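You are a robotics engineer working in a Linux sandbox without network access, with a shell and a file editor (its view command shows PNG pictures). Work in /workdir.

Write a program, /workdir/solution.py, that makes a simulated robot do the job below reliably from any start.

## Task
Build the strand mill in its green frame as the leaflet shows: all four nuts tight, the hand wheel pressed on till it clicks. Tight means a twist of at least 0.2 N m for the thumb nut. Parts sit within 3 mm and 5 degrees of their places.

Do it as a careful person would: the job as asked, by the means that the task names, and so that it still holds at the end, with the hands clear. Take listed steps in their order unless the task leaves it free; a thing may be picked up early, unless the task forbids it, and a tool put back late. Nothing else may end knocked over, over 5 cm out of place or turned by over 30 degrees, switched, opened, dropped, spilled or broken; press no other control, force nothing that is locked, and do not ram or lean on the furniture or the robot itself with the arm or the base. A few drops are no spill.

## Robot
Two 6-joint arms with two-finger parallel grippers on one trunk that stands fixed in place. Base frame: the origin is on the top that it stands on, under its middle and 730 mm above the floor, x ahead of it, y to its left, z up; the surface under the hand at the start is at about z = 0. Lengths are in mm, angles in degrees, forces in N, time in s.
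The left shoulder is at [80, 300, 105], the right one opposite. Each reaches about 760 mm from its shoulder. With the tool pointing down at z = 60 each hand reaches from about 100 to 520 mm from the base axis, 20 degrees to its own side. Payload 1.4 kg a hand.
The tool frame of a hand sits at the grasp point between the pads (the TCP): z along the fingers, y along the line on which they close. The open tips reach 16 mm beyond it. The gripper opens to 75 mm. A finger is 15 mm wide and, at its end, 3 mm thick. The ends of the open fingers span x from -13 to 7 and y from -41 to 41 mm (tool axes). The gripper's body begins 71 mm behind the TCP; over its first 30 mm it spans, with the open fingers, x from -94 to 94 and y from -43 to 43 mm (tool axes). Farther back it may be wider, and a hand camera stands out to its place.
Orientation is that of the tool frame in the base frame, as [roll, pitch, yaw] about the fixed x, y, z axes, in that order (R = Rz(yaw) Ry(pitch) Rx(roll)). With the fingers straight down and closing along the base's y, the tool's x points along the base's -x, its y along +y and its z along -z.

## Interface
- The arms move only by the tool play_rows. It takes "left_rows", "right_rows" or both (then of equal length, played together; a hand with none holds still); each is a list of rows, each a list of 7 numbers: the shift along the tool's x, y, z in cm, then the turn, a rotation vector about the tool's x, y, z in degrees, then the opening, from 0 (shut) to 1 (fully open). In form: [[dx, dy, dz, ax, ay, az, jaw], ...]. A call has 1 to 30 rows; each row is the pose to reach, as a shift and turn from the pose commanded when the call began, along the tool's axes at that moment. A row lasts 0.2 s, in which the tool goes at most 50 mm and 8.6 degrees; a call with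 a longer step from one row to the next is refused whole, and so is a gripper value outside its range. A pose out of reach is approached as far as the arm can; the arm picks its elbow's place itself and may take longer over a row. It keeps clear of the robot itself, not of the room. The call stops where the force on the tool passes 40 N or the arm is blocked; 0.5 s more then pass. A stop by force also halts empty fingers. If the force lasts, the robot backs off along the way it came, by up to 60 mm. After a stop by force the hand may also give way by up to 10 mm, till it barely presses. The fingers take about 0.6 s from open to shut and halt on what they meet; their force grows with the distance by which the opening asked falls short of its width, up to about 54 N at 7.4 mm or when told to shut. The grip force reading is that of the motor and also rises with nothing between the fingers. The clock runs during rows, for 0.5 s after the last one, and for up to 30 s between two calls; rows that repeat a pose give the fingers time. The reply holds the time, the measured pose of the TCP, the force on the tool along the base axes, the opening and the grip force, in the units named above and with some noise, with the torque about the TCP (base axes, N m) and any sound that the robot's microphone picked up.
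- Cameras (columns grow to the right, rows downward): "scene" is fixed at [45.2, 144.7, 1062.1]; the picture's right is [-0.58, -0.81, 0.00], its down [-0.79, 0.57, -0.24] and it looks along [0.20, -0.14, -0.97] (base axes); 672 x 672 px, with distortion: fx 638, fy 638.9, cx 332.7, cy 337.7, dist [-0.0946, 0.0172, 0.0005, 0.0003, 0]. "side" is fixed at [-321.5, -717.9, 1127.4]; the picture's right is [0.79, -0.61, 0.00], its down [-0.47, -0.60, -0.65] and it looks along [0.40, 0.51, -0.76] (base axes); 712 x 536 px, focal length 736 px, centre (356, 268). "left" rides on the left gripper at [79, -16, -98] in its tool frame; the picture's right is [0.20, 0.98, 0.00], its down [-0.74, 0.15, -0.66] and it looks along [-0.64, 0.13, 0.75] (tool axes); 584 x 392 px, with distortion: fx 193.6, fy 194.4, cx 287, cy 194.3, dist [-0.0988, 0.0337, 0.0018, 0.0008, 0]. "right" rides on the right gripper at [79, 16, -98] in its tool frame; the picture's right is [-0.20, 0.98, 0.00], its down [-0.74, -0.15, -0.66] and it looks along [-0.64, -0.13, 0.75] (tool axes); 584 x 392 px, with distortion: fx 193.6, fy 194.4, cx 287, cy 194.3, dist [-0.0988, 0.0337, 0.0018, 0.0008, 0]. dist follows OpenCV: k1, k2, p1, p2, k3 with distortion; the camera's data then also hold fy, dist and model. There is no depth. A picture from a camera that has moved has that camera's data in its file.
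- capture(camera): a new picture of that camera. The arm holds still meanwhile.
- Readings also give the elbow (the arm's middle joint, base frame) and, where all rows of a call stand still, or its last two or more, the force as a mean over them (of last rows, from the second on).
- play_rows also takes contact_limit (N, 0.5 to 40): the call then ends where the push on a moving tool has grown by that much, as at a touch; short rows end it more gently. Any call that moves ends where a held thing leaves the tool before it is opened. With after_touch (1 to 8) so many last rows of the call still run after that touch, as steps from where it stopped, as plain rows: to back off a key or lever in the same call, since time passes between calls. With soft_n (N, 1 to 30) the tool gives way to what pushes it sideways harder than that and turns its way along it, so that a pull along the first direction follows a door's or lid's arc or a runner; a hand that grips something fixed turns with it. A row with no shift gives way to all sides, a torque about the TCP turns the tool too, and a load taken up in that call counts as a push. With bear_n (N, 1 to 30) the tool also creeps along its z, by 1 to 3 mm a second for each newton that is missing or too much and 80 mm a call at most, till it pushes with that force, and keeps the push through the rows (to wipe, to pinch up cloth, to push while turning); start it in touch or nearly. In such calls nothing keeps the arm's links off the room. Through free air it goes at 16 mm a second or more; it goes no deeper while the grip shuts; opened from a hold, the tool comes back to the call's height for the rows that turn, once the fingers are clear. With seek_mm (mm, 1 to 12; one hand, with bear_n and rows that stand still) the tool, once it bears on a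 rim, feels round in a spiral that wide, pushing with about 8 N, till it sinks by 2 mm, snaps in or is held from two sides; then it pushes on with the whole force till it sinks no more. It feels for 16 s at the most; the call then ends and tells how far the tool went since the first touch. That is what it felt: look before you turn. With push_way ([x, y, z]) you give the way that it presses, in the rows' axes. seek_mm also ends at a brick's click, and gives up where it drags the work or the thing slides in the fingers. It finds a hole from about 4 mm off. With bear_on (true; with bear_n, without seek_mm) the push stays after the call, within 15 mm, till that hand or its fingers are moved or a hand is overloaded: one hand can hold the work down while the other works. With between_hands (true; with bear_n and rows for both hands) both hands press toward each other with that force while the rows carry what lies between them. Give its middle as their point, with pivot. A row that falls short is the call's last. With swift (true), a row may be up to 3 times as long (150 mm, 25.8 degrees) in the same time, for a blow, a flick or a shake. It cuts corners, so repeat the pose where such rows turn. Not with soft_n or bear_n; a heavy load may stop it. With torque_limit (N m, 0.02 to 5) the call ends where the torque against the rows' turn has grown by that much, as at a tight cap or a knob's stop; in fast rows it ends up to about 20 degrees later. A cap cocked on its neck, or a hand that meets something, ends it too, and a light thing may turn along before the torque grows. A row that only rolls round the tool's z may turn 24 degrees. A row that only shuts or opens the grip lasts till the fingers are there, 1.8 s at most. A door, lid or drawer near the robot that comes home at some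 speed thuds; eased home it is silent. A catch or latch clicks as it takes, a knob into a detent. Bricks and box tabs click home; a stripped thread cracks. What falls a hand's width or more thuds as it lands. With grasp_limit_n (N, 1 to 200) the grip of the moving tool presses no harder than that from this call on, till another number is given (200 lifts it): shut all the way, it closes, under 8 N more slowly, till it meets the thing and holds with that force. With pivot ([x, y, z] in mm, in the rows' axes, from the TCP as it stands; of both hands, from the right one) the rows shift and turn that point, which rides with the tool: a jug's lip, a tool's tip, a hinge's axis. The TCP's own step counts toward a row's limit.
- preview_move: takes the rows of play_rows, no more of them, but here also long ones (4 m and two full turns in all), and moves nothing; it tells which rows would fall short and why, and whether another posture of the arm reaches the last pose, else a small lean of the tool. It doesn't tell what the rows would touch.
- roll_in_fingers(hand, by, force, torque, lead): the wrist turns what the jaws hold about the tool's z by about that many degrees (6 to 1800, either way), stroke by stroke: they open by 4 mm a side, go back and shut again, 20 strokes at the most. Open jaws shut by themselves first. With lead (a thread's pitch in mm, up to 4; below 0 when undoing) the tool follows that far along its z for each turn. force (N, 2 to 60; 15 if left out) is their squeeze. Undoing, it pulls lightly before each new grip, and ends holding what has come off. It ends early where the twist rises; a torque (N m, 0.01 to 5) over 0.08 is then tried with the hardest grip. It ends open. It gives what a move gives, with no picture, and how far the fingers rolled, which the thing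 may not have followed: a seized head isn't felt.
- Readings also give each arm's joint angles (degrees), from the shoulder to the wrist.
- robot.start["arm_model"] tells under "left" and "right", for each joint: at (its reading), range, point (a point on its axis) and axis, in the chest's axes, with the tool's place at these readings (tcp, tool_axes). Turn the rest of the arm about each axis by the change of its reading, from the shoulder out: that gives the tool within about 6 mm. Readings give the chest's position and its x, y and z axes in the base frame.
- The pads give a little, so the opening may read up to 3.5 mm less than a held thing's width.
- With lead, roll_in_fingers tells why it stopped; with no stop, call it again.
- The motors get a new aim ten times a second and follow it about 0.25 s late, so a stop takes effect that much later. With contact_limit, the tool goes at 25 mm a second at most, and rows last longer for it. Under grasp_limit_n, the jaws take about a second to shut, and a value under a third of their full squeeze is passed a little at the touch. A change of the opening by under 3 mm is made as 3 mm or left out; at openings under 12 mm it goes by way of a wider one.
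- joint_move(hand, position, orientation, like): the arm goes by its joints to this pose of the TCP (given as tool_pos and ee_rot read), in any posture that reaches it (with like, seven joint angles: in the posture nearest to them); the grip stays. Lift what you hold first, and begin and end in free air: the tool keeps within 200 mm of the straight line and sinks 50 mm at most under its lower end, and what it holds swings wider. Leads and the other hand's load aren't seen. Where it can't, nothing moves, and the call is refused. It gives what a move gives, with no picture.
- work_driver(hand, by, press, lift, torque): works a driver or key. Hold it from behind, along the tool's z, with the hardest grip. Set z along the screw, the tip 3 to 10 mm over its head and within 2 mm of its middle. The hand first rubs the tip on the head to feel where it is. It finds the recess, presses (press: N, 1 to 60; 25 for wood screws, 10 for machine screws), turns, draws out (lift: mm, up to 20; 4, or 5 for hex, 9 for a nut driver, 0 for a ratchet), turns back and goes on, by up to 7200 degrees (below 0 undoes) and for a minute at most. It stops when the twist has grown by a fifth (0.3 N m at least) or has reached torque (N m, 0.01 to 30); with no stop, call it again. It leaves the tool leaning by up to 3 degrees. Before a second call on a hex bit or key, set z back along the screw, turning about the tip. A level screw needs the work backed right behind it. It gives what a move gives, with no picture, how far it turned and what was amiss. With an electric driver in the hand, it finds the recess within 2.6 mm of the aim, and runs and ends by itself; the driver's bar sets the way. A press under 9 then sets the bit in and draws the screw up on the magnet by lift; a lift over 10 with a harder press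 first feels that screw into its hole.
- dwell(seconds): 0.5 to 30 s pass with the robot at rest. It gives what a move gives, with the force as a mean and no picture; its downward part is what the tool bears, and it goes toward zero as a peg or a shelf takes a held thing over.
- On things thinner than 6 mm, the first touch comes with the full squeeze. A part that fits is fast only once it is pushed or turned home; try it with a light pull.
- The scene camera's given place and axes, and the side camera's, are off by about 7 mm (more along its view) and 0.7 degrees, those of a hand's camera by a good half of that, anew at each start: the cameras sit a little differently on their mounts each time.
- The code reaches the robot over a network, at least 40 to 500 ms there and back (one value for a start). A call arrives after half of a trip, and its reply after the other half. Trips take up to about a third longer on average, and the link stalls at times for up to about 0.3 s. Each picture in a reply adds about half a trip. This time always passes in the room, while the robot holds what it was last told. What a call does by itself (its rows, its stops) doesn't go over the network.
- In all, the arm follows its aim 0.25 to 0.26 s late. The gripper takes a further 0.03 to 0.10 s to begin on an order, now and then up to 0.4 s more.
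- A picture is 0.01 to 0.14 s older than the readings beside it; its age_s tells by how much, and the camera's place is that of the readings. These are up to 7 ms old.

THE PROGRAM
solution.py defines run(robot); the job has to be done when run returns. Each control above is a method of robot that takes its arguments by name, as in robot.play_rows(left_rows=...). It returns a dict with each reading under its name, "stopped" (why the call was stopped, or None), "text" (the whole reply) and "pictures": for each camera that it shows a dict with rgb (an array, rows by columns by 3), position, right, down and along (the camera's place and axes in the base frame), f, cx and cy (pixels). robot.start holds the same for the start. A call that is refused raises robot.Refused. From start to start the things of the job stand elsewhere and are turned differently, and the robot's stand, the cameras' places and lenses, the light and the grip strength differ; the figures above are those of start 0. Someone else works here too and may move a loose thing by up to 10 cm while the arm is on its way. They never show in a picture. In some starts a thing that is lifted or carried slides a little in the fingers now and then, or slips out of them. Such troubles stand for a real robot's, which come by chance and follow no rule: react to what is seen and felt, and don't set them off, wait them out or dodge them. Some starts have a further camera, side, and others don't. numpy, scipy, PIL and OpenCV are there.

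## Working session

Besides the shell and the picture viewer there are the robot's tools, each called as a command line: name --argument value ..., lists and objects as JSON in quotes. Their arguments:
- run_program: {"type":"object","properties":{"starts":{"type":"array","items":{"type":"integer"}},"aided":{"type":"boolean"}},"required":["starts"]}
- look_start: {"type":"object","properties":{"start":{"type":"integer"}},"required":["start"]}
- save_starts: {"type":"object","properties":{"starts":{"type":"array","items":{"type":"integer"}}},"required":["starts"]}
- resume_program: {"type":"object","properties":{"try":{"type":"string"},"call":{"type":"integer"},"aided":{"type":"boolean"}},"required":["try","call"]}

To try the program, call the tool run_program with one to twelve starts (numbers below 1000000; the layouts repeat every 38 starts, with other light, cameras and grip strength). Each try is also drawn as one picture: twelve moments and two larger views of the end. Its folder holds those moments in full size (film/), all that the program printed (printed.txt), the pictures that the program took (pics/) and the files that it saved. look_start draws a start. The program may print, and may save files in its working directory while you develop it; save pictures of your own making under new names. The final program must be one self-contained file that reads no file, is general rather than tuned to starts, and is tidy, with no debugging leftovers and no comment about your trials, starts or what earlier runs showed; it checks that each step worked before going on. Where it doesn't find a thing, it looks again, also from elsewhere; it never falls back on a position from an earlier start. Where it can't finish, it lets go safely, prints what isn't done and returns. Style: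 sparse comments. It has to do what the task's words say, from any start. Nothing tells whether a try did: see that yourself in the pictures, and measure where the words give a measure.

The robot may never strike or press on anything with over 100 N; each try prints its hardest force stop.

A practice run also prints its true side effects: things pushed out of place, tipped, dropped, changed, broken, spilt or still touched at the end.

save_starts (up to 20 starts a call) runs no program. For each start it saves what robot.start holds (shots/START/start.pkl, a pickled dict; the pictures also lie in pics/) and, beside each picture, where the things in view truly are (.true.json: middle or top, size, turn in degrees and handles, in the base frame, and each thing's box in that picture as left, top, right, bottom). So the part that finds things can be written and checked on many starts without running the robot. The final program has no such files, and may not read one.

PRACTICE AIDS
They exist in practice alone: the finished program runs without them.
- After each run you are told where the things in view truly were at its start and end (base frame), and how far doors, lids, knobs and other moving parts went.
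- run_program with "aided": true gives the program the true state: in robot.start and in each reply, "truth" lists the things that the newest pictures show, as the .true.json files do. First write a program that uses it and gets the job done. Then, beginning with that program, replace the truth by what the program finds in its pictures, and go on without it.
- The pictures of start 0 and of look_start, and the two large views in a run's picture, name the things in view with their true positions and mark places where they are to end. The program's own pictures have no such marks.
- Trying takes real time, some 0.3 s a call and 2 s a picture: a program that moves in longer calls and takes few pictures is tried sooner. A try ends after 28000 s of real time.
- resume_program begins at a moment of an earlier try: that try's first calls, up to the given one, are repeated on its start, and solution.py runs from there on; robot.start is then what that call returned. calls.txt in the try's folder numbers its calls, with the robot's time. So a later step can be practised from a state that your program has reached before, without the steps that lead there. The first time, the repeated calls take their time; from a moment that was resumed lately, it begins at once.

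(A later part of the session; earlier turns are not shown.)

View /workdir/m1.png

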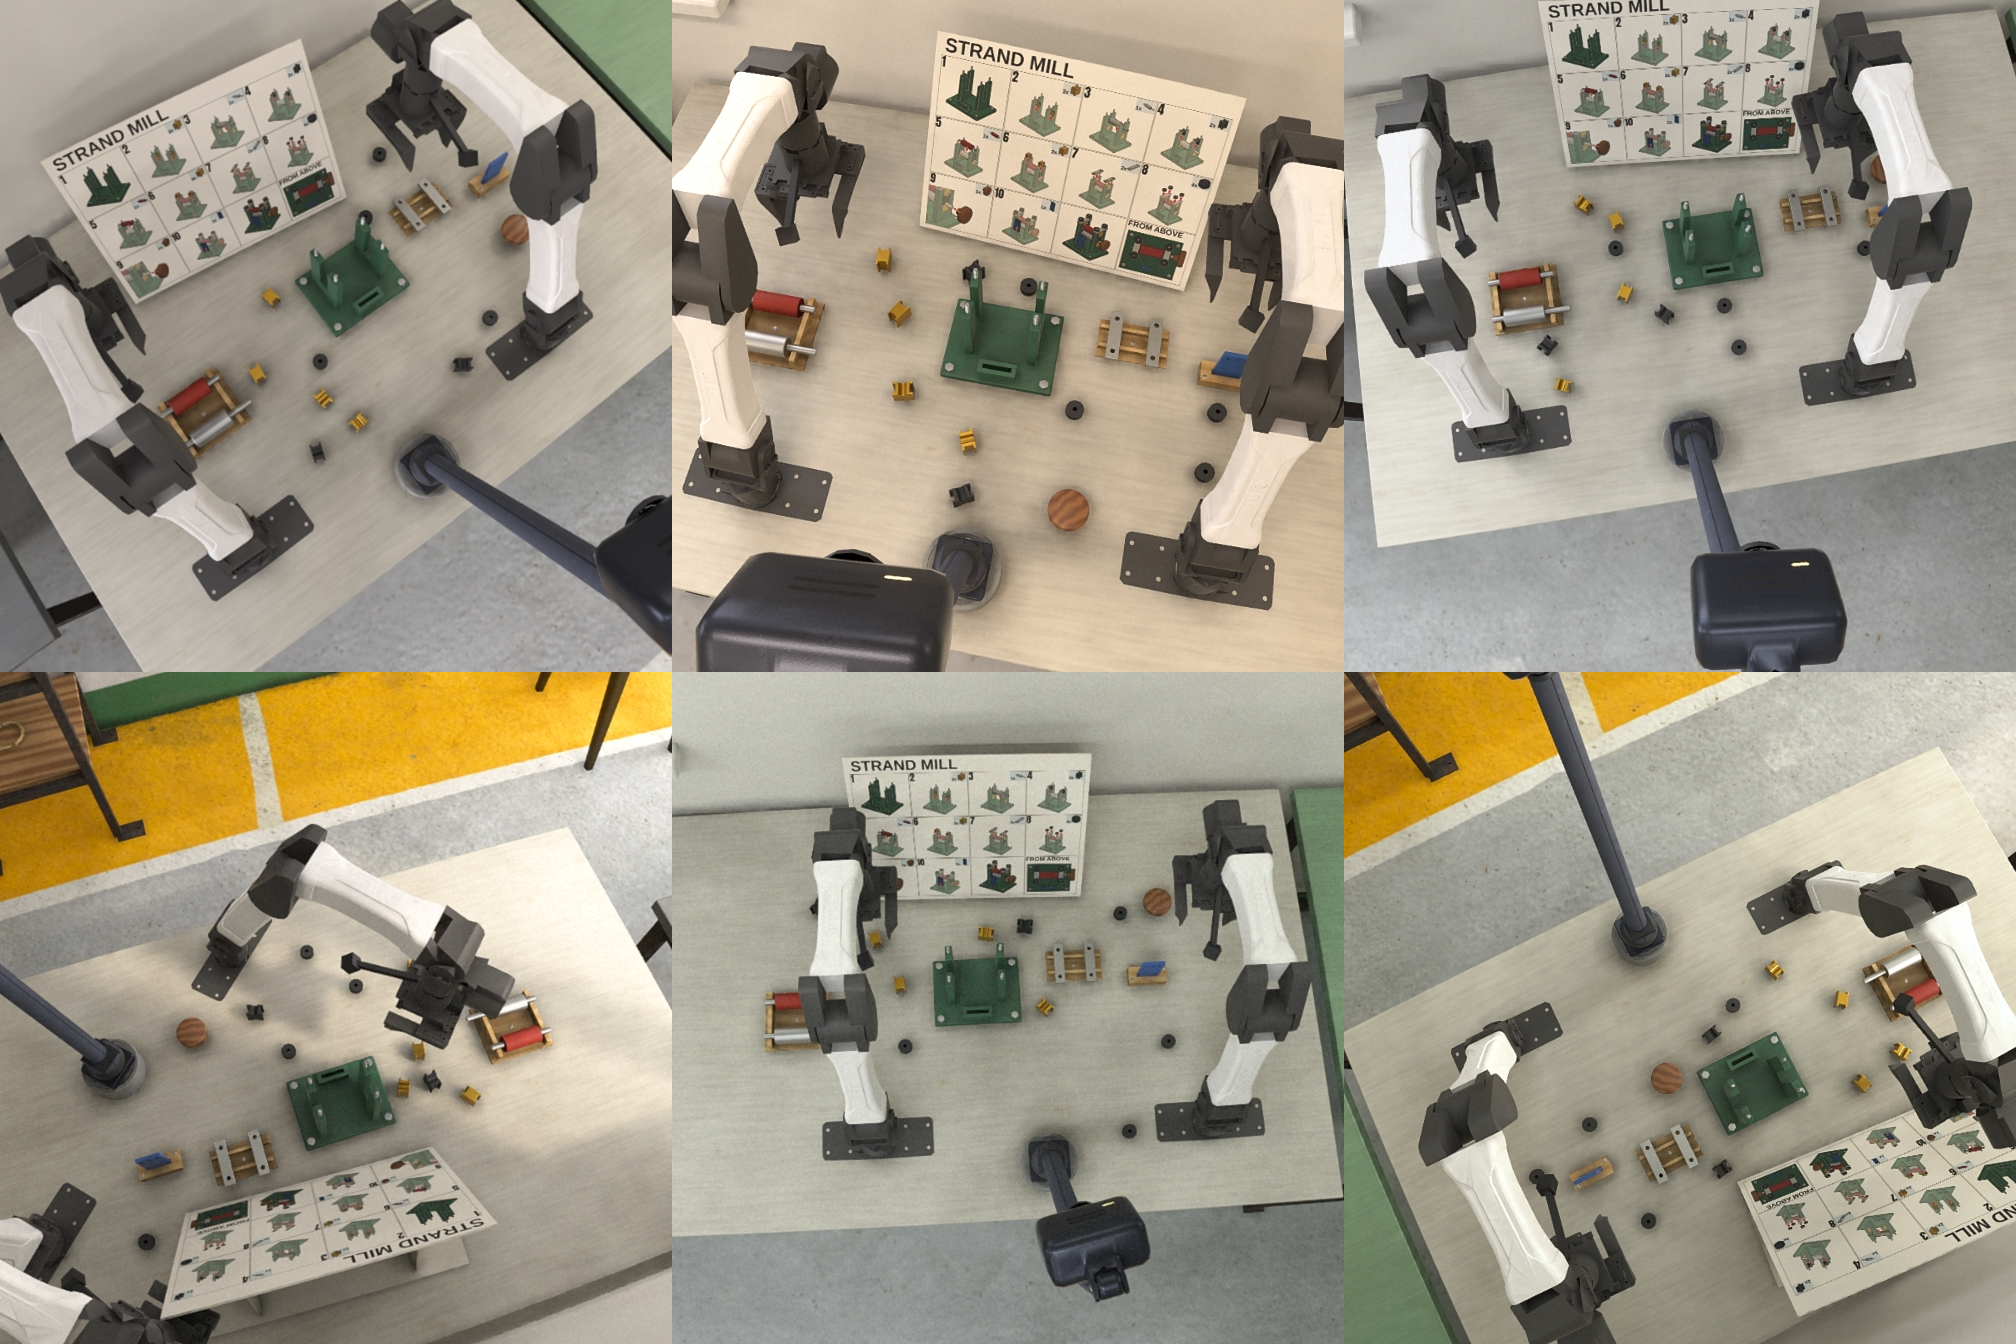

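```bash
cd /workdir; python3 -c "
import cv2, numpy as np
im=cv2.imread('/workdir/shots/1/pics/000_scene.png')
src=np.float32([[267,30],[574,98],[514,291],[248,225]])
dst=np.float32([[0,0],[1800,0],[1800,1300],[0,1300]])
H=cv2.getPerspectiveTransform(src,dst)
cv2.imwrite('m1.png',cv2.warpPerspective(im,H,(1800,1300),flags=cv2.INTER_LANCZOS4))
"
python3 -c "
import json,glob,pickle
import numpy as np
for s in list(range(38))+[38,54]:
    if s==16: continue
    T={}
    for f in glob.glob(f'shots/{s}/pics/*.true.json'):
        for t in json.load(open(f))['things']:
            T[(t['name'],tuple(t['centre']))]=t
    st=pickle.load(open(f'shots/{s}/start.pkl','rb'))
    print(s,len(T),list(st['pictures']),st['left_tool_pos'],st['right_tool_pos'],st['chest position'],st['arm_model']['left']['point'][0],st['pictures']['scene']['position'],st['pictures']['scene']['f'],st['pictures']['left']['f'])
    print('    ',' '.join('%s(%d,%d,%d;%d,%d)'%(''.join(w[0] for w in k[0].split()),*k[1],t['yaw'],t['tilt']) for k,t in sorted(T.items())))
"
```

```text
0 16 ['scene', 'right', 'left', 'side'] [398.9, 297.4, 125.6] [398.5, -297.2, 130.9] [0.0, -0.1, 104.9] [60.0, 300.0, -40.9] [  45.2  144.7 1062.1] 638.0 193.6
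     bsb(95,-152,16;145,0) bsb(121,129,16;-109,0) bsg(335,-410,46;-90,0) bbb(121,46,13;6,0) bbb(187,70,13;-85,0) bbb(285,135,13;-94,180) bbb(382,41,13;-79,180) cb(365,-304,18;-90,0) cb(365,-246,18;-90,0) rrr(317,245,25;0,90) sr(253,234,25;0,90) tn(132,-243,8;78,0) tn(241,37,8;27,0) tn(406,-181,8;-20,0) tn(493,-278,8;157,0) whw(228,-381,16;-35,0)
1 16 ['scene', 'right', 'left', 'side'] [399.0, 297.2, 126.0] [398.2, -298.1, 130.9] [-0.2, 0.1, 104.9] [60.0, 300.0, -40.9] [-110.6  -65.9 1008.7] 760.0 193.6
     bsb(96,22,16;-149,0) bsb(427,75,16;49,0) bsg(335,-310,46;-90,0) bbb(171,30,13;-66,0) bbb(225,134,13;13,0) bbb(341,169,13;-119,180) bbb(425,214,13;-82,180) cb(365,-204,18;-90,0) cb(365,-146,18;-90,0) rrr(317,345,25;0,90) sr(253,334,25;0,90) tn(189,-294,8;-147,0) tn(244,-107,8;5,0) tn(278,-304,8;15,0) tn(423,-9,8;77,0) whw(102,-119,16;-178,0)
2 16 ['scene', 'right', 'left', 'side'] [399.7, 297.4, 119.0] [398.5, -297.9, 131.1] [-0.1, -0.0, 105.0] [60.0, 300.0, -40.9] [  12.1   35.9 1132.4] 669.1 193.6
     bsb(197,216,16;43,0) bsb(218,12,16;135,0) bsg(335,-410,46;-90,0) bbb(126,199,13;156,0) bbb(266,72,13;-121,180) bbb(395,69,13;-75,180) bbb(434,122,13;-44,0) cb(365,-304,18;-90,0) cb(365,-246,18;-90,0) rrr(317,245,25;0,90) sr(253,234,25;0,90) tn(143,-104,8;18,0) tn(218,-92,8;145,0) tn(281,-356,8;-56,0) tn(348,77,8;-86,0) whw(417,-420,16;51,0)
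3 16 ['scene', 'right', 'left', 'side'] [399.9, 297.3, 115.7] [306.7, -297.9, 130.2] [-0.2, -0.0, 104.9] [60.0, 300.0, -40.9] [ 508.4 -128.2 1085.2] 646.4 193.6
     bsb(166,208,16;-63,0) bsb(501,235,16;53,0) bsg(159,-103,46;-135,0) bbb(383,419,13;-139,0) bbb(457,274,13;-147,180) bbb(462,202,13;20,0) bbb(571,242,13;-102,180) cb(255,-49,18;-135,0) cb(296,-8,18;-135,0) rrr(610,373,25;-45,90) sr(557,411,25;-45,90) tn(190,360,8;107,0) tn(205,-216,8;-92,0) tn(254,172,8;159,0) tn(303,338,8;9,0) whw(87,121,16;-98,0)
4 16 ['scene', 'right', 'left', 'side'] [398.7, 297.1, 134.6] [396.9, -297.8, 129.8] [-0.0, 0.1, 105.0] [60.0, 300.0, -40.9] [ -99.9  106.6 1463.2] 816.6 193.6
     bsb(443,13,16;-7,0) bsb(502,403,16;-126,0) bsg(335,-210,46;-90,0) bbb(283,-14,13;134,0) bbb(341,252,13;-84,180) bbb(432,296,13;-72,180) bbb(433,88,13;-9,0) cb(365,-104,18;-90,0) cb(365,-46,18;-90,0) rrr(317,445,25;0,90) sr(253,434,25;0,90) tn(47,-150,8;86,0) tn(207,-237,8;31,0) tn(224,245,8;-168,0) tn(462,-172,8;-126,0) whw(477,-243,16;168,0)
5 16 ['scene', 'right', 'left', 'side'] [398.8, 297.5, 125.3] [398.9, -297.6, 131.0] [-0.1, -0.1, 105.0] [60.0, 300.0, -40.9] [ 298.5  -72.  1112.3] 621.1 193.6
     bsb(214,34,16;-168,0) bsb(429,-55,16;8,0) bsg(335,-260,46;-90,0) bbb(162,188,13;-76,0) bbb(263,269,13;-128,180) bbb(393,320,13;120,0) bbb(410,230,13;-71,180) cb(365,-154,18;-90,0) cb(365,-96,18;-90,0) rrr(317,395,25;0,90) sr(253,384,25;0,90) tn(185,92,8;-119,0) tn(259,-227,8;45,0) tn(298,-348,8;6,0) tn(451,-208,8;-44,0) whw(248,-71,16;91,0)
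6 16 ['scene', 'right', 'left', 'side'] [397.7, 297.2, 131.9] [398.0, -297.6, 131.0] [0.1, -0.0, 105.0] [60.0, 300.0, -40.9] [ 365.    77.4 1443.6] 816.6 193.6
     bsb(89,42,16;113,0) bsg(335,-210,46;-90,0) bbb(192,173,13;66,0) bbb(283,307,13;-60,180) bbb(398,242,13;-61,180) bbb(463,211,13;-123,0) cb(365,-104,18;-90,0) cb(365,-46,18;-90,0) l(602,112,133;-92,0) rrr(317,445,25;0,90) sr(253,434,25;0,90) tn(199,241,8;136,0) tn(215,41,8;57,0) tn(427,138,8;138,0) tn(461,9,8;-106,0) whw(105,-84,16;95,0)
7 16 ['scene', 'right', 'left', 'side'] [399.0, 297.2, 133.4] [396.8, -297.6, 131.5] [0.1, -0.1, 105.2] [60.0, 300.0, -40.9] [ -73.5  -59.1 1055.1] 775.9 193.6
     bsb(384,188,16;155,0) bsb(428,343,16;-171,0) bsg(335,-260,46;-90,0) bbb(202,-88,13;-110,0) bbb(237,184,13;-127,180) bbb(303,203,13;-142,0) bbb(429,100,13;-65,180) cb(365,-154,18;-90,0) cb(365,-96,18;-90,0) rrr(317,395,25;0,90) sr(253,384,25;0,90) tn(121,-99,8;48,0) tn(136,-49,8;18,0) tn(317,-327,8;-150,0) tn(492,-231,8;48,0) whw(153,-171,16;68,0)
8 16 ['scene', 'right', 'left', 'side'] [398.7, 297.7, 126.2] [397.8, -297.7, 131.2] [-0.1, 0.0, 105.0] [60.0, 300.0, -40.9] [  34.6  -35.9 1086.6] 662.1 193.6
     bsb(80,31,16;96,0) bsb(353,135,16;112,0) bsg(335,-310,46;-90,0) bbb(204,147,13;-18,0) bbb(243,210,13;-139,0) bbb(302,142,13;-105,180) bbb(427,162,13;-77,180) cb(365,-204,18;-90,0) cb(365,-146,18;-90,0) rrr(317,345,25;0,90) sr(253,334,25;0,90) tn(146,-157,8;114,0) tn(212,-5,8;-124,0) tn(272,-111,8;152,0) tn(475,-214,8;-71,0) whw(404,-81,16;-131,0)
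9 16 ['scene', 'right', 'left', 'side'] [399.6, 297.1, 114.0] [398.4, -297.4, 131.2] [0.2, 0.1, 104.9] [60.0, 300.0, -40.9] [ 398.   216.9 1108.1] 552.7 193.6
     bsb(107,445,16;-115,0) bsb(425,56,16;134,0) bsg(335,-210,46;-90,0) bbb(264,-35,13;21,0) bbb(293,294,13;-104,180) bbb(361,288,13;-57,180) bbb(398,505,13;-101,0) cb(365,-104,18;-90,0) cb(365,-46,18;-90,0) rrr(317,445,25;0,90) sr(253,434,25;0,90) tn(103,-63,8;12,0) tn(219,171,8;148,0) tn(318,238,8;-51,0) tn(434,190,8;-132,0) whw(240,-110,16;24,0)
10 16 ['scene', 'right', 'left', 'side'] [399.1, 297.7, 132.2] [399.2, -297.9, 130.8] [0.2, -0.2, 105.0] [60.0, 300.0, -40.9] [ 205.8   31.  1081. ] 608.2 193.6
     bsb(145,-108,16;-10,0) bsb(320,98,16;-21,0) bsg(335,-410,46;-90,0) bbb(201,252,13;38,0) bbb(255,122,13;-151,0) bbb(285,19,13;-91,180) bbb(386,73,13;-121,180) cb(365,-304,18;-90,0) cb(365,-246,18;-90,0) rrr(317,245,25;0,90) sr(253,234,25;0,90) tn(183,-284,8;-128,0) tn(423,4,8;2,0) tn(439,-227,8;137,0) tn(468,-313,8;13,0) whw(214,-47,16;-79,0)
11 16 ['scene', 'right', 'left', 'side'] [398.3, 297.2, 133.2] [397.3, -297.3, 131.8] [0.0, 0.1, 105.1] [60.0, 300.0, -40.9] [ 119.3  107.3 1085.6] 666.6 193.6
     bsb(117,-112,16;-171,0) bsb(220,-80,16;89,0) bsg(335,-410,46;-90,0) bbb(232,-184,13;44,0) bbb(289,90,13;-114,180) bbb(370,158,13;-89,180) bbb(427,-12,13;-71,0) cb(365,-304,18;-90,0) cb(365,-246,18;-90,0) rrr(317,245,25;0,90) sr(253,234,25;0,90) tn(152,-47,8;-166,0) tn(259,31,8;178,0) tn(425,-56,8;-170,0) tn(446,-109,8;65,0) whw(103,-484,16;-5,0)
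12 16 ['scene', 'right', 'left', 'side'] [397.6, 297.9, 131.7] [399.7, -297.3, 130.9] [-0.1, -0.0, 105.1] [60.0, 300.0, -40.9] [  -5.3  158.5 1111. ] 576.4 193.6
     bsb(171,4,16;-8,0) bsb(276,-158,16;140,0) bsg(335,-310,46;-90,0) bbb(214,13,13;-28,0) bbb(351,211,13;-108,180) bbb(400,168,13;-55,180) bbb(450,261,13;-97,0) cb(365,-204,18;-90,0) cb(365,-146,18;-90,0) rrr(317,345,25;0,90) sr(253,334,25;0,90) tn(115,-48,8;-3,0) tn(176,-238,8;28,0) tn(236,-346,8;-138,0) tn(424,-66,8;53,0) whw(400,-407,16;-84,0)
13 16 ['scene', 'right', 'left', 'side'] [397.0, 297.2, 132.9] [399.0, -297.5, 131.0] [0.1, -0.1, 105.1] [60.0, 300.0, -40.9] [-183.4   71.5 1143.8] 748.8 193.6
     bsb(372,105,16;-122,0) bsb(447,378,16;-157,0) bsg(335,-360,46;-90,0) bbb(98,13,13;17,0) bbb(244,148,13;-123,180) bbb(323,110,13;-79,0) bbb(450,34,13;-88,180) cb(365,-254,18;-90,0) cb(365,-196,18;-90,0) rrr(317,295,25;0,90) sr(253,284,25;0,90) tn(169,-57,8;-1,0) tn(201,-299,8;4,0) tn(420,-80,8;-72,0) tn(439,-279,8;-68,0) whw(483,-392,16;172,0)
14 16 ['scene', 'right', 'left', 'side'] [398.1, 297.0, 133.8] [398.2, -297.5, 131.1] [-0.3, -0.1, 105.1] [60.0, 300.0, -40.9] [ 299.5  -58.8 1108.9] 692.0 193.6
     bsb(158,207,16;20,0) bsb(294,316,16;-38,0) bsg(335,-210,46;-90,0) bbb(45,103,13;121,0) bbb(208,238,13;-53,0) bbb(352,229,13;-120,180) bbb(363,277,13;-91,180) cb(365,-104,18;-90,0) cb(365,-46,18;-90,0) rrr(317,445,25;0,90) sr(253,434,25;0,90) tn(209,110,8;-1,0) tn(217,5,8;133,0) tn(444,32,8;98,0) tn(444,103,8;-55,0) whw(136,-170,16;3,0)
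15 16 ['scene', 'right', 'left', 'side'] [398.9, 297.3, 131.9] [397.9, -297.4, 131.1] [0.1, 0.0, 104.9] [60.0, 300.0, -40.9] [ -72.7 -438.5  982.5] 649.2 193.6
     bsb(165,196,16;-173,0) bsb(372,114,16;-91,0) bsg(285,-160,46;-90,0) bbb(106,563,13;44,0) bbb(213,319,13;-75,0) bbb(227,372,13;-68,180) bbb(304,315,13;-91,180) cb(315,-54,18;-90,0) cb(315,4,18;-90,0) rrr(267,495,25;0,90) sr(203,484,25;0,90) tn(18,-170,8;-52,0) tn(339,-110,8;-60,0) tn(380,209,8;-92,0) tn(390,-41,8;-113,0) whw(187,-6,16;-169,0)
17 16 ['scene', 'right', 'left', 'side'] [397.4, 297.3, 130.0] [399.9, -297.5, 130.4] [0.0, -0.2, 105.2] [60.0, 300.0, -40.9] [-125.3  347.5 1392.7] 816.6 193.6
     bsb(192,-103,16;-64,0) bsb(269,127,16;-66,0) bsg(335,-310,46;-90,0) bbb(292,177,13;-142,0) bbb(350,119,13;-94,180) bbb(423,172,13;-87,180) bbb(458,30,13;165,0) cb(365,-204,18;-90,0) cb(365,-146,18;-90,0) rrr(317,345,25;0,90) sr(253,334,25;0,90) tn(76,-163,8;110,0) tn(181,-18,8;-10,0) tn(384,-354,8;10,0) tn(483,-296,8;11,0) whw(418,-79,16;32,0)
18 16 ['scene', 'right', 'left', 'side'] [397.7, 297.2, 133.9] [397.2, -297.6, 131.8] [0.1, 0.0, 104.8] [60.0, 300.0, -40.9] [-131.2   15.7 1065.6] 812.0 193.6
     bsb(144,-33,16;-70,0) bsb(423,-78,16;-107,0) bsg(335,-310,46;-90,0) bbb(302,180,13;-5,0) bbb(355,206,13;-84,180) bbb(392,155,13;-76,180) bbb(397,272,13;38,0) cb(365,-204,18;-90,0) cb(365,-146,18;-90,0) rrr(317,345,25;0,90) sr(253,334,25;0,90) tn(217,132,8;113,0) tn(234,-203,8;161,0) tn(284,-446,8;173,0) tn(406,-277,8;47,0) whw(265,-131,16;145,0)
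19 16 ['scene', 'right', 'left', 'side'] [399.4, 297.5, 118.8] [398.3, -297.3, 131.1] [-0.0, -0.0, 105.0] [60.0, 300.0, -40.9] [-147.4   69.7 1465.7] 749.5 193.6
     bsb(145,193,16;82,0) bsb(373,-4,16;-6,0) bsg(285,-210,46;-90,0) bbb(67,449,13;-76,0) bbb(216,306,13;129,0) bbb(277,333,13;-129,180) bbb(378,240,13;-74,180) cb(315,-104,18;-90,0) cb(315,-46,18;-90,0) rrr(267,445,25;0,90) sr(203,434,25;0,90) tn(175,35,8;82,0) tn(229,-1,8;-86,0) tn(271,233,8;-27,0) tn(403,-161,8;175,0) whw(34,-140,16;35,0)
20 16 ['scene', 'right', 'left', 'side'] [396.5, 297.3, 131.5] [400.0, -297.7, 130.6] [-0.1, 0.1, 104.9] [60.0, 300.0, -40.9] [-189.2  -29.1 1359.8] 816.6 193.6
     bsb(273,134,16;152,0) bsb(411,155,16;101,0) bsg(335,-410,46;-90,0) bbb(327,52,13;-72,180) bbb(329,139,13;-114,180) bbb(413,-63,13;-86,0) bbb(441,-9,13;55,0) cb(365,-304,18;-90,0) cb(365,-246,18;-90,0) rrr(317,245,25;0,90) sr(253,234,25;0,90) tn(206,-174,8;9,0) tn(220,-288,8;-124,0) tn(451,-154,8;89,0) tn(500,-395,8;113,0) whw(203,-415,16;-24,0)
21 16 ['scene', 'right', 'left', 'side'] [306.6, 297.6, 131.5] [398.5, -297.5, 131.2] [0.1, -0.1, 105.1] [60.0, 300.0, -40.9] [ 413.3  176.9 1122.7] 559.5 193.6
     bsb(114,165,16;74,0) bsb(154,279,16;19,0) bsg(285,-160,46;-90,0) bbb(52,468,13;-152,0) bbb(271,273,13;-100,180) bbb(376,400,13;77,0) bbb(389,306,13;-92,180) cb(315,-54,18;-90,0) cb(315,4,18;-90,0) rrr(267,495,25;0,90) sr(203,484,25;0,90) tn(85,18,8;93,0) tn(114,-41,8;143,0) tn(173,25,8;-79,0) tn(378,-190,8;-154,0) whw(214,-66,16;-81,0)
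22 16 ['scene', 'right', 'left', 'side'] [398.3, 297.2, 124.9] [399.1, -297.3, 130.6] [-0.0, -0.0, 105.0] [60.0, 300.0, -40.9] [ -55.7 -221.2 1123.4] 608.1 193.6
     bsb(454,386,16;20,0) bsb(480,459,16;-87,0) bsg(335,-210,46;-90,0) bbb(186,238,13;-20,0) bbb(275,326,13;-94,0) bbb(330,241,13;-104,180) bbb(360,299,13;-112,180) cb(365,-104,18;-90,0) cb(365,-46,18;-90,0) rrr(317,445,25;0,90) sr(253,434,25;0,90) tn(23,-158,8;167,0) tn(155,-21,8;38,0) tn(205,79,8;53,0) tn(425,16,8;72,0) whw(492,-209,16;-15,0)
23 16 ['scene', 'right', 'left', 'side'] [399.9, 297.0, 110.5] [397.0, -297.5, 131.6] [0.0, -0.1, 105.1] [60.0, 300.0, -40.9] [ 436.1  168.4 1073.8] 671.2 193.6
     bsb(398,372,16;68,0) bsb(425,163,16;115,0) bsg(335,-210,46;-90,0) bbb(250,209,13;-59,180) bbb(251,275,13;-115,0) bbb(361,257,13;-119,180) bbb(429,11,13;-47,0) cb(365,-104,18;-90,0) cb(365,-46,18;-90,0) rrr(317,445,25;0,90) sr(253,434,25;0,90) tn(87,-49,8;-140,0) tn(197,96,8;-120,0) tn(231,-62,8;-44,0) tn(450,85,8;72,0) whw(142,-202,16;-122,0)
24 16 ['scene', 'right', 'left', 'side'] [398.5, 297.2, 135.3] [397.3, -297.9, 131.9] [0.0, 0.0, 105.1] [60.0, 300.0, -40.9] [ -50.9   25.8 1088.5] 771.0 193.6
     bsb(182,83,16;158,0) bsb(447,114,16;84,0) bsg(335,-310,46;-90,0) bbb(257,226,13;-59,180) bbb(296,152,13;-96,180) bbb(423,180,13;98,0) bbb(447,339,13;18,0) cb(365,-204,18;-90,0) cb(365,-146,18;-90,0) rrr(317,345,25;0,90) sr(253,334,25;0,90) tn(228,-339,8;-42,0) tn(237,-157,8;-36,0) tn(332,-432,8;-87,0) tn(450,-19,8;-88,0) whw(144,-144,16;-176,0)
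25 16 ['scene', 'right', 'left', 'side'] [400.0, 297.6, 112.4] [398.8, -297.4, 130.9] [0.0, 0.1, 104.9] [60.0, 300.0, -40.9] [-121.   -31.2 1090.4] 660.5 193.6
     bsb(197,174,16;-4,0) bsb(392,310,16;59,0) bsg(335,-210,46;-90,0) bbb(218,230,13;91,0) bbb(269,298,13;-73,180) bbb(382,243,13;-111,180) bbb(494,355,13;31,0) cb(365,-104,18;-90,0) cb(365,-46,18;-90,0) rrr(317,445,25;0,90) sr(253,434,25;0,90) tn(119,-216,8;158,0) tn(121,126,8;-97,0) tn(409,143,8;43,0) tn(458,-182,8;-117,0) whw(423,-305,16;149,0)
26 16 ['scene', 'right', 'left', 'side'] [398.5, 297.3, 135.2] [398.7, -297.6, 131.1] [0.0, 0.1, 104.9] [60.0, 300.0, -40.9] [  -8.5 -201.4 1049.3] 731.9 193.6
     bsb(183,191,16;167,0) bsb(408,388,16;28,0) bsg(335,-310,46;-90,0) bbb(236,121,13;172,0) bbb(396,122,13;-85,180) bbb(458,34,13;125,0) bbb(467,203,13;-108,180) cb(365,-204,18;-90,0) cb(365,-146,18;-90,0) rrr(317,345,25;0,90) sr(253,334,25;0,90) tn(139,-29,8;72,0) tn(216,-166,8;130,0) tn(225,1,8;21,0) tn(425,-29,8;75,0) whw(427,-293,16;177,0)
27 16 ['scene', 'right', 'left', 'side'] [399.5, 297.4, 118.6] [307.0, -299.3, 131.3] [0.0, 0.1, 104.8] [60.0, 300.0, -40.9] [ 226.8  160.2 1182.3] 549.7 193.6
     bsb(459,220,16;76,0) bsb(543,229,16;-110,0) bsg(159,-103,46;-135,0) bbb(306,471,13;17,0) bbb(420,294,13;-161,180) bbb(432,369,13;-52,0) bbb(508,276,13;-162,180) cb(255,-49,18;-135,0) cb(296,-8,18;-135,0) rrr(610,373,25;-45,90) sr(557,411,25;-45,90) tn(66,-139,8;12,0) tn(244,257,8;42,0) tn(277,192,8;5,0) tn(309,293,8;123,0) whw(119,59,16;131,0)
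28 16 ['scene', 'right', 'left', 'side'] [398.8, 297.1, 131.7] [398.3, -297.2, 131.3] [0.1, -0.0, 105.0] [60.0, 300.0, -40.9] [-106.2   21.1 1043.8] 790.8 193.6
     bsb(206,164,16;162,0) bsb(459,-128,16;-60,0) bsg(335,-310,46;-90,0) bbb(202,-24,13;50,0) bbb(295,201,13;-122,180) bbb(354,133,13;-93,180) bbb(407,92,13;-107,0) cb(365,-204,18;-90,0) cb(365,-146,18;-90,0) rrr(317,345,25;0,90) sr(253,334,25;0,90) tn(33,-114,8;-35,0) tn(209,84,8;42,0) tn(217,-104,8;-97,0) tn(286,149,8;95,0) whw(394,-275,16;-73,0)
29 16 ['scene', 'right', 'left', 'side'] [399.7, 297.1, 115.3] [399.6, -297.4, 130.8] [0.1, 0.0, 104.9] [60.0, 300.0, -40.9] [-145.7    8.8 1110.7] 725.4 193.6
     bsb(212,-45,16;162,0) bsb(422,197,16;99,0) bsg(335,-310,46;-90,0) bbb(165,49,13;89,0) bbb(291,164,13;-55,180) bbb(451,117,13;-88,180) bbb(483,237,13;103,0) cb(365,-204,18;-90,0) cb(365,-146,18;-90,0) rrr(317,345,25;0,90) sr(253,334,25;0,90) tn(159,-109,8;0,0) tn(458,-83,8;-173,0) tn(479,-396,8;44,0) tn(503,-290,8;-101,0) whw(219,-421,16;-84,0)
30 16 ['scene', 'right', 'left', 'side'] [400.1, 297.4, 109.5] [398.1, -297.4, 131.0] [-0.0, -0.2, 105.0] [60.0, 300.0, -40.9] [ -12.4  -75.6 1087.8] 604.2 193.6
     bsb(241,289,16;-94,0) bsb(282,219,16;-43,0) bsg(285,-260,46;-90,0) bbb(74,86,13;-96,0) bbb(214,188,13;-67,180) bbb(336,362,13;111,0) bbb(383,171,13;-128,180) cb(315,-154,18;-90,0) cb(315,-96,18;-90,0) rrr(267,395,25;0,90) sr(203,384,25;0,90) tn(147,99,8;-140,0) tn(195,-219,8;-134,0) tn(381,118,8;-87,0) tn(401,-216,8;-108,0) whw(14,-106,16;124,0)
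31 16 ['scene', 'right', 'left', 'side'] [398.9, 297.6, 131.8] [397.7, -297.5, 131.0] [0.1, 0.2, 104.9] [60.0, 300.0, -40.9] [ 203.1  -97.6 1153.5] 736.8 193.6
     bsb(260,444,16;115,0) bsb(451,-96,16;-54,0) bsg(335,-310,46;-90,0) bbb(180,-19,13;-117,0) bbb(275,-110,13;-51,0) bbb(392,210,13;-67,180) bbb(425,38,13;-93,180) cb(365,-204,18;-90,0) cb(365,-146,18;-90,0) rrr(317,345,25;0,90) sr(253,334,25;0,90) tn(266,143,8;141,0) tn(269,-219,8;-129,0) tn(365,142,8;47,0) tn(434,-323,8;-136,0) whw(88,-67,16;175,0)
32 16 ['scene', 'right', 'left', 'side'] [399.1, 297.4, 124.3] [399.9, -296.8, 130.8] [-0.1, 0.1, 105.0] [60.0, 300.0, -40.9] [-182.4   39.8 1082.6] 666.8 193.6
     bsb(196,-35,16;93,0) bsb(454,-199,16;-155,0) bsg(335,-410,46;-90,0) bbb(100,171,13;-55,0) bbb(233,22,13;-67,0) bbb(335,115,13;-71,180) bbb(347,74,13;-84,180) cb(365,-304,18;-90,0) cb(365,-246,18;-90,0) rrr(317,245,25;0,90) sr(253,234,25;0,90) tn(111,-110,8;-97,0) tn(205,106,8;123,0) tn(397,-477,8;-137,0) tn(441,-43,8;53,0) whw(167,-237,16;149,0)
33 16 ['scene', 'right', 'left', 'side'] [398.5, 297.4, 132.9] [399.0, -297.3, 130.9] [0.1, -0.3, 104.9] [60.0, 300.0, -40.9] [-129.   48. 1396.] 816.4 193.6
     bsb(158,307,16;-121,0) bsb(213,316,16;-53,0) bsg(335,-210,46;-90,0) bbb(223,64,13;45,0) bbb(225,180,13;-89,0) bbb(309,282,13;-113,180) bbb(425,257,13;-103,180) cb(365,-104,18;-90,0) cb(365,-46,18;-90,0) rrr(317,445,25;0,90) sr(253,434,25;0,90) tn(158,148,8;121,0) tn(201,223,8;83,0) tn(236,-148,8;-47,0) tn(448,39,8;105,0) whw(59,-101,16;-29,0)
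34 16 ['scene', 'right', 'left', 'side'] [398.5, 297.2, 131.9] [399.0, -297.5, 131.0] [-0.1, -0.2, 104.9] [60.0, 300.0, -40.9] [ -33.2   96.1 1073.9] 648.9 193.6
     bsb(207,172,16;-46,0) bsb(249,-194,16;-9,0) bsg(335,-260,46;-90,0) bbb(291,249,13;-114,180) bbb(401,164,13;-163,0) bbb(437,264,13;-93,180) bbb(469,343,13;-144,0) cb(365,-154,18;-90,0) cb(365,-96,18;-90,0) rrr(317,395,25;0,90) sr(253,384,25;0,90) tn(185,-328,8;-95,0) tn(202,29,8;69,0) tn(283,-391,8;-44,0) tn(397,-251,8;4,0) whw(226,-51,16;-116,0)
35 16 ['scene', 'right', 'left', 'side'] [398.4, 297.2, 130.5] [400.0, -297.8, 130.9] [0.0, 0.0, 104.9] [60.0, 300.0, -40.9] [-152.8   76.8 1429.2] 816.6 193.6
     bsb(402,121,16;82,0) bsb(436,-65,16;74,0) bsg(335,-410,46;-90,0) bbb(208,-62,13;135,0) bbb(283,87,13;-100,180) bbb(331,105,13;-88,180) bbb(410,197,13;84,0) cb(365,-304,18;-90,0) cb(365,-246,18;-90,0) rrr(317,245,25;0,90) sr(253,234,25;0,90) tn(183,-172,8;34,0) tn(248,-221,8;-95,0) tn(364,-520,8;172,0) tn(440,-156,8;29,0) whw(176,-438,16;-30,0)
36 16 ['scene', 'right', 'left', 'side'] [397.1, 297.1, 133.0] [398.2, -297.7, 131.3] [0.0, 0.2, 105.0] [60.0, 300.0, -40.9] [ -94.6   44.1 1095.4] 667.8 193.6
     bsb(108,-58,16;174,0) bsb(184,201,16;-37,0) bsg(335,-310,46;-90,0) bbb(181,45,13;-45,0) bbb(314,135,13;-57,180) bbb(425,102,13;-68,180) bbb(434,199,13;-113,0) cb(365,-204,18;-90,0) cb(365,-146,18;-90,0) rrr(317,345,25;0,90) sr(253,334,25;0,90) tn(73,66,8;-141,0) tn(198,-65,8;-39,0) tn(205,150,8;-87,0) tn(466,-220,8;12,0) whw(68,-138,16;54,0)
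37 16 ['scene', 'right', 'left', 'side'] [399.2, 297.5, 118.7] [398.0, -297.2, 130.8] [-0.0, 0.2, 105.0] [60.0, 300.0, -40.9] [-120.   -25.5 1043. ] 784.8 193.6
     bsb(164,-72,16;-53,0) bsb(401,130,16;-146,0) bsg(335,-310,46;-90,0) bbb(212,102,13;-5,0) bbb(216,45,13;-155,0) bbb(229,156,13;-103,180) bbb(372,180,13;-62,180) cb(365,-204,18;-90,0) cb(365,-146,18;-90,0) rrr(317,345,25;0,90) sr(253,334,25;0,90) tn(176,-388,8;-117,0) tn(203,-20,8;-76,0) tn(254,-160,8;134,0) tn(401,-313,8;-22,0) whw(247,-276,16;-141,0)
38 16 ['scene', 'right', 'left', 'side'] [399.0, 297.5, 125.5] [399.0, -297.4, 131.2] [0.1, -0.0, 105.1] [60.0, 300.0, -40.9] [  46.7  129.3 1066. ] 627.1 193.6
     bsb(95,-152,16;145,0) bsb(121,129,16;-109,0) bsg(335,-410,46;-90,0) bbb(121,46,13;6,0) bbb(187,70,13;-85,0) bbb(285,135,13;-94,180) bbb(382,41,13;-79,180) cb(365,-304,18;-90,0) cb(365,-246,18;-90,0) rrr(317,245,25;0,90) sr(253,234,25;0,90) tn(132,-243,8;78,0) tn(241,37,8;27,0) tn(406,-181,8;-20,0) tn(493,-278,8;157,0) whw(228,-381,16;-35,0)
54 16 ['scene', 'right', 'left', 'side'] [398.4, 297.4, 129.8] [308.3, -298.5, 295.1] [0.0, -0.0, 104.9] [60.0, 300.0, -40.9] [ 227.4  513.  1094.5] 654.8 193.6
     bsb(361,340,16;-49,0) bsb(652,255,16;-40,0) bsg(159,-103,46;-135,0) bbb(423,340,13;50,0) bbb(469,412,13;64,0) bbb(506,184,13;-166,180) bbb(556,229,13;-96,180) cb(255,-49,18;-135,0) cb(296,-8,18;-135,0) rrr(610,373,25;-45,90) sr(557,411,25;-45,90) tn(112,193,8;-77,0) tn(218,-126,8;-17,0) tn(326,302,8;-100,0) tn(352,253,8;47,0) whw(36,-125,16;55,0)
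```

View /workdir/m1.png

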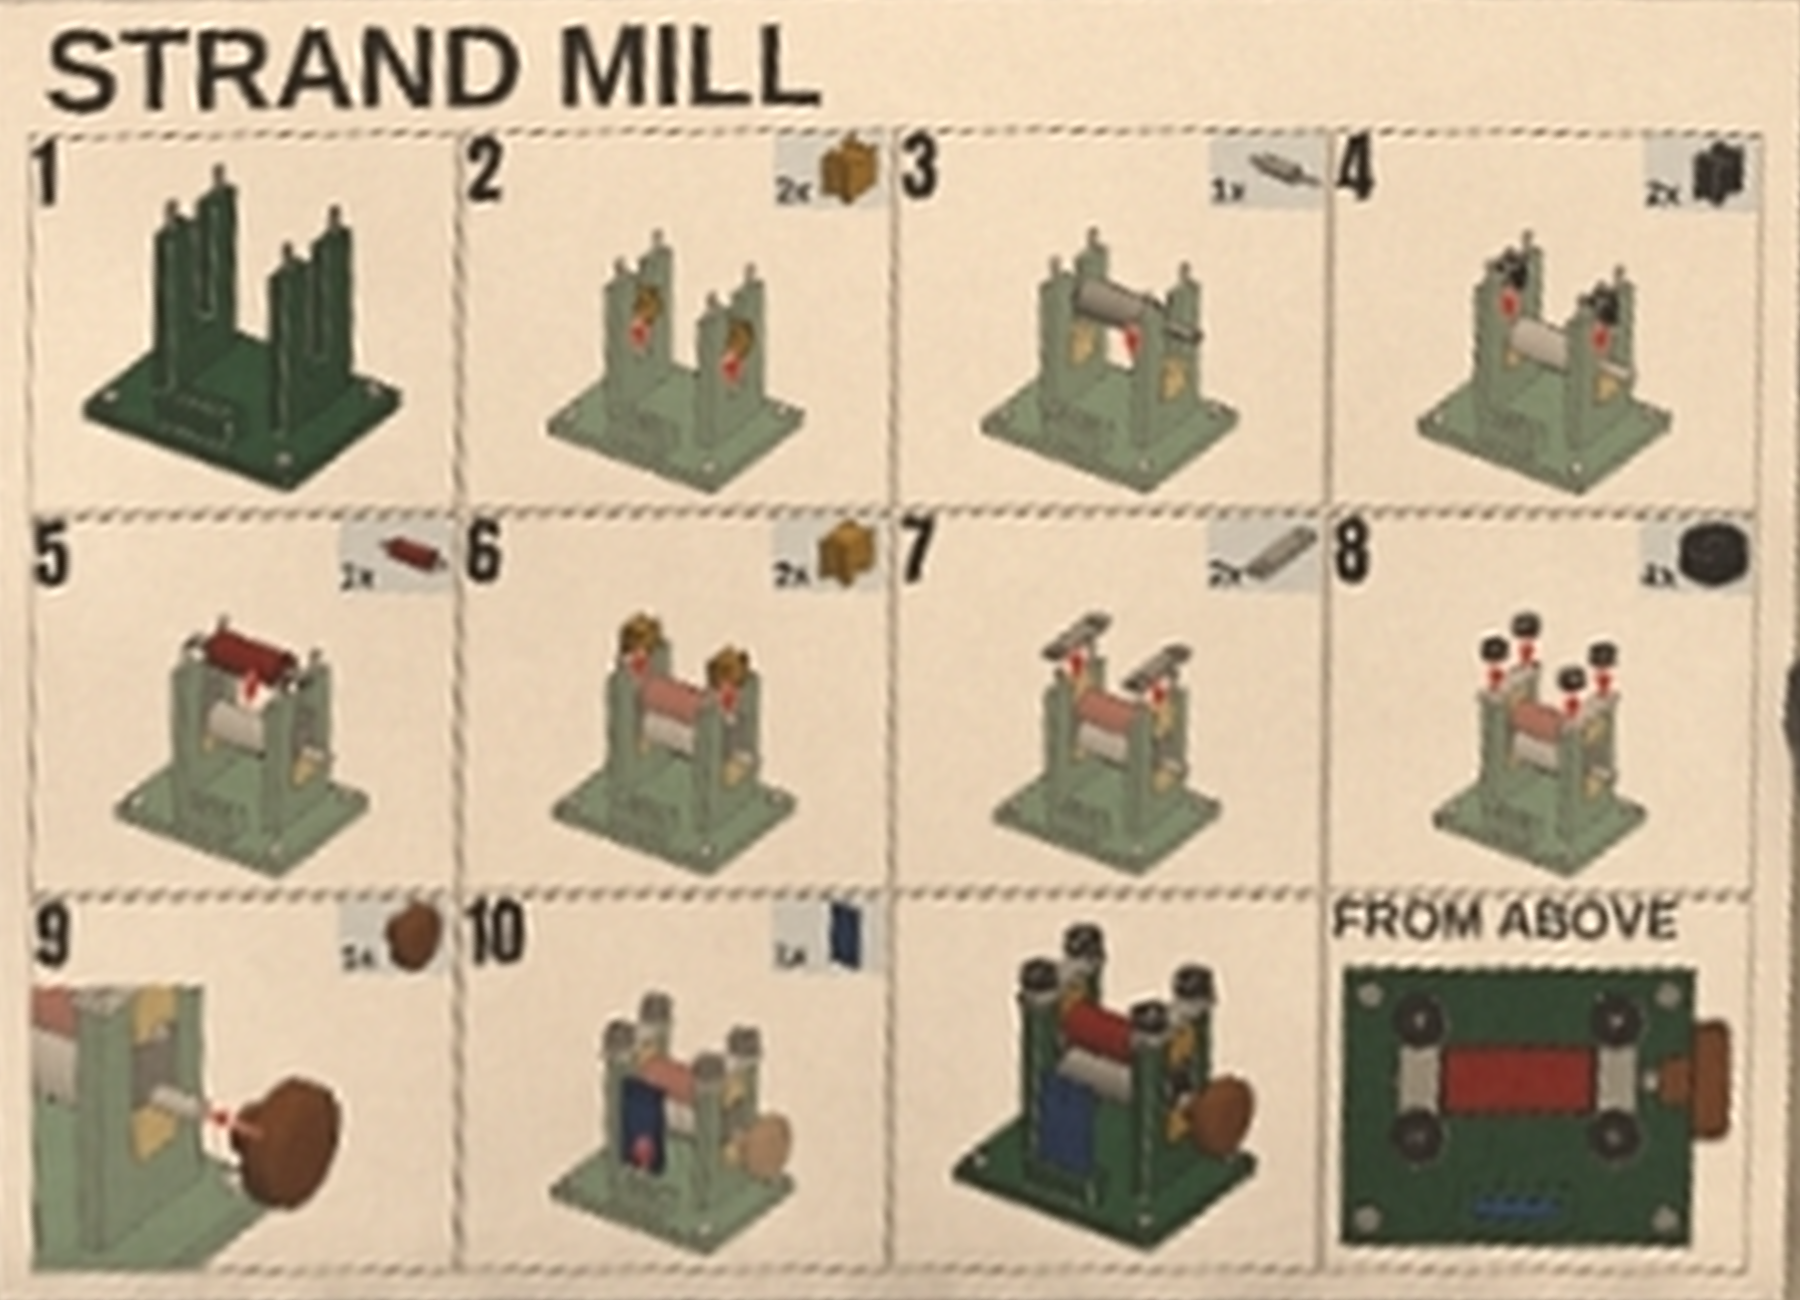

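look_start --start 1

```text
time_s: 0.0
left_tool_pos: [399.0, 297.2, 126.0]
left_ee_rot: [-179.8, 0.2, -179.8]
left_ft_force: [-1.5, -0.9, 0.4]
left_wrist_torque: [0.01, 0.0, 0.01]
left_finger_gap: 74.9
left_finger_force: 0.1
left_joint angles: [0.3, 24.8, 0.0, 74.0, 81.0, 89.8, 0.5]
left_elbow: [191.0, 298.9, 345.1]
right_tool_pos: [398.2, -298.1, 130.9]
right_ee_rot: [179.8, 0.1, 179.6]
right_ft_force: [-1.1, -0.1, 0.6]
right_wrist_torque: [0.01, 0.01, -0.02]
right_finger_gap: 74.9
right_finger_force: 0.0
right_joint angles: [0.2, 24.9, 0.0, 72.8, 82.2, 89.8, 0.6]
right_elbow: [190.9, -299.9, 345.0]
chest position: [-0.2, 0.1, 104.9]
chest axes: [[1.0, 0.0, 0.0], [0.0, 1.0, 0.0], [0.0, 0.0, 1.0]]
pictures: runs/003_start1/pics/000_scene.png, runs/003_start1/pics/000_right.png, runs/003_start1/pics/000_left.png, runs/003_start1/pics/000_side.png
```

```bash
cd /workdir; ls -R runs | head -20; python3 -c "
import cv2, numpy as np
ims=[cv2.imread(f'/workdir/shots/{i}/pics/000_side.png') for i in [1,3,54,21]]
print([i.shape for i in ims])
ims=[cv2.resize(i,(890,670)) for i in ims]
cv2.imwrite('/workdir/m1.png',np.vstack([np.hstack(ims[:2]),np.hstack(ims[2:])]))
"; grep -l leaflet shots/*/pics/*.true.json | head; cat shots/6/pics/000_scene.true.json | python3 -c "
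import json,sys
for t in json.load(sys.stdin)['things']: 
    if 'leaf' in t['name']: print(t)"
```

```text
runs:
003_start1

runs/003_start1:
pics

runs/003_start1/pics:
000_left.json
000_left.png
000_right.json
000_right.png
000_scene.json
000_scene.png
000_side.json
000_side.png
[(536, 712, 3), (536, 712, 3), (536, 712, 3), (536, 712, 3)]
shots/6/pics/000_left.true.json
shots/6/pics/000_right.true.json
shots/6/pics/000_scene.true.json
shots/6/pics/000_side.true.json
{'name': 'leaflet', 'centre': [602.0, 112.0, 133.0], 'size': [420.0, 193.0, 265.0], 'yaw': -92.0, 'tilt': 0, 'foot_top_z': [0.0, 265.0], 'box': [289, 425, 516, 575]}
```

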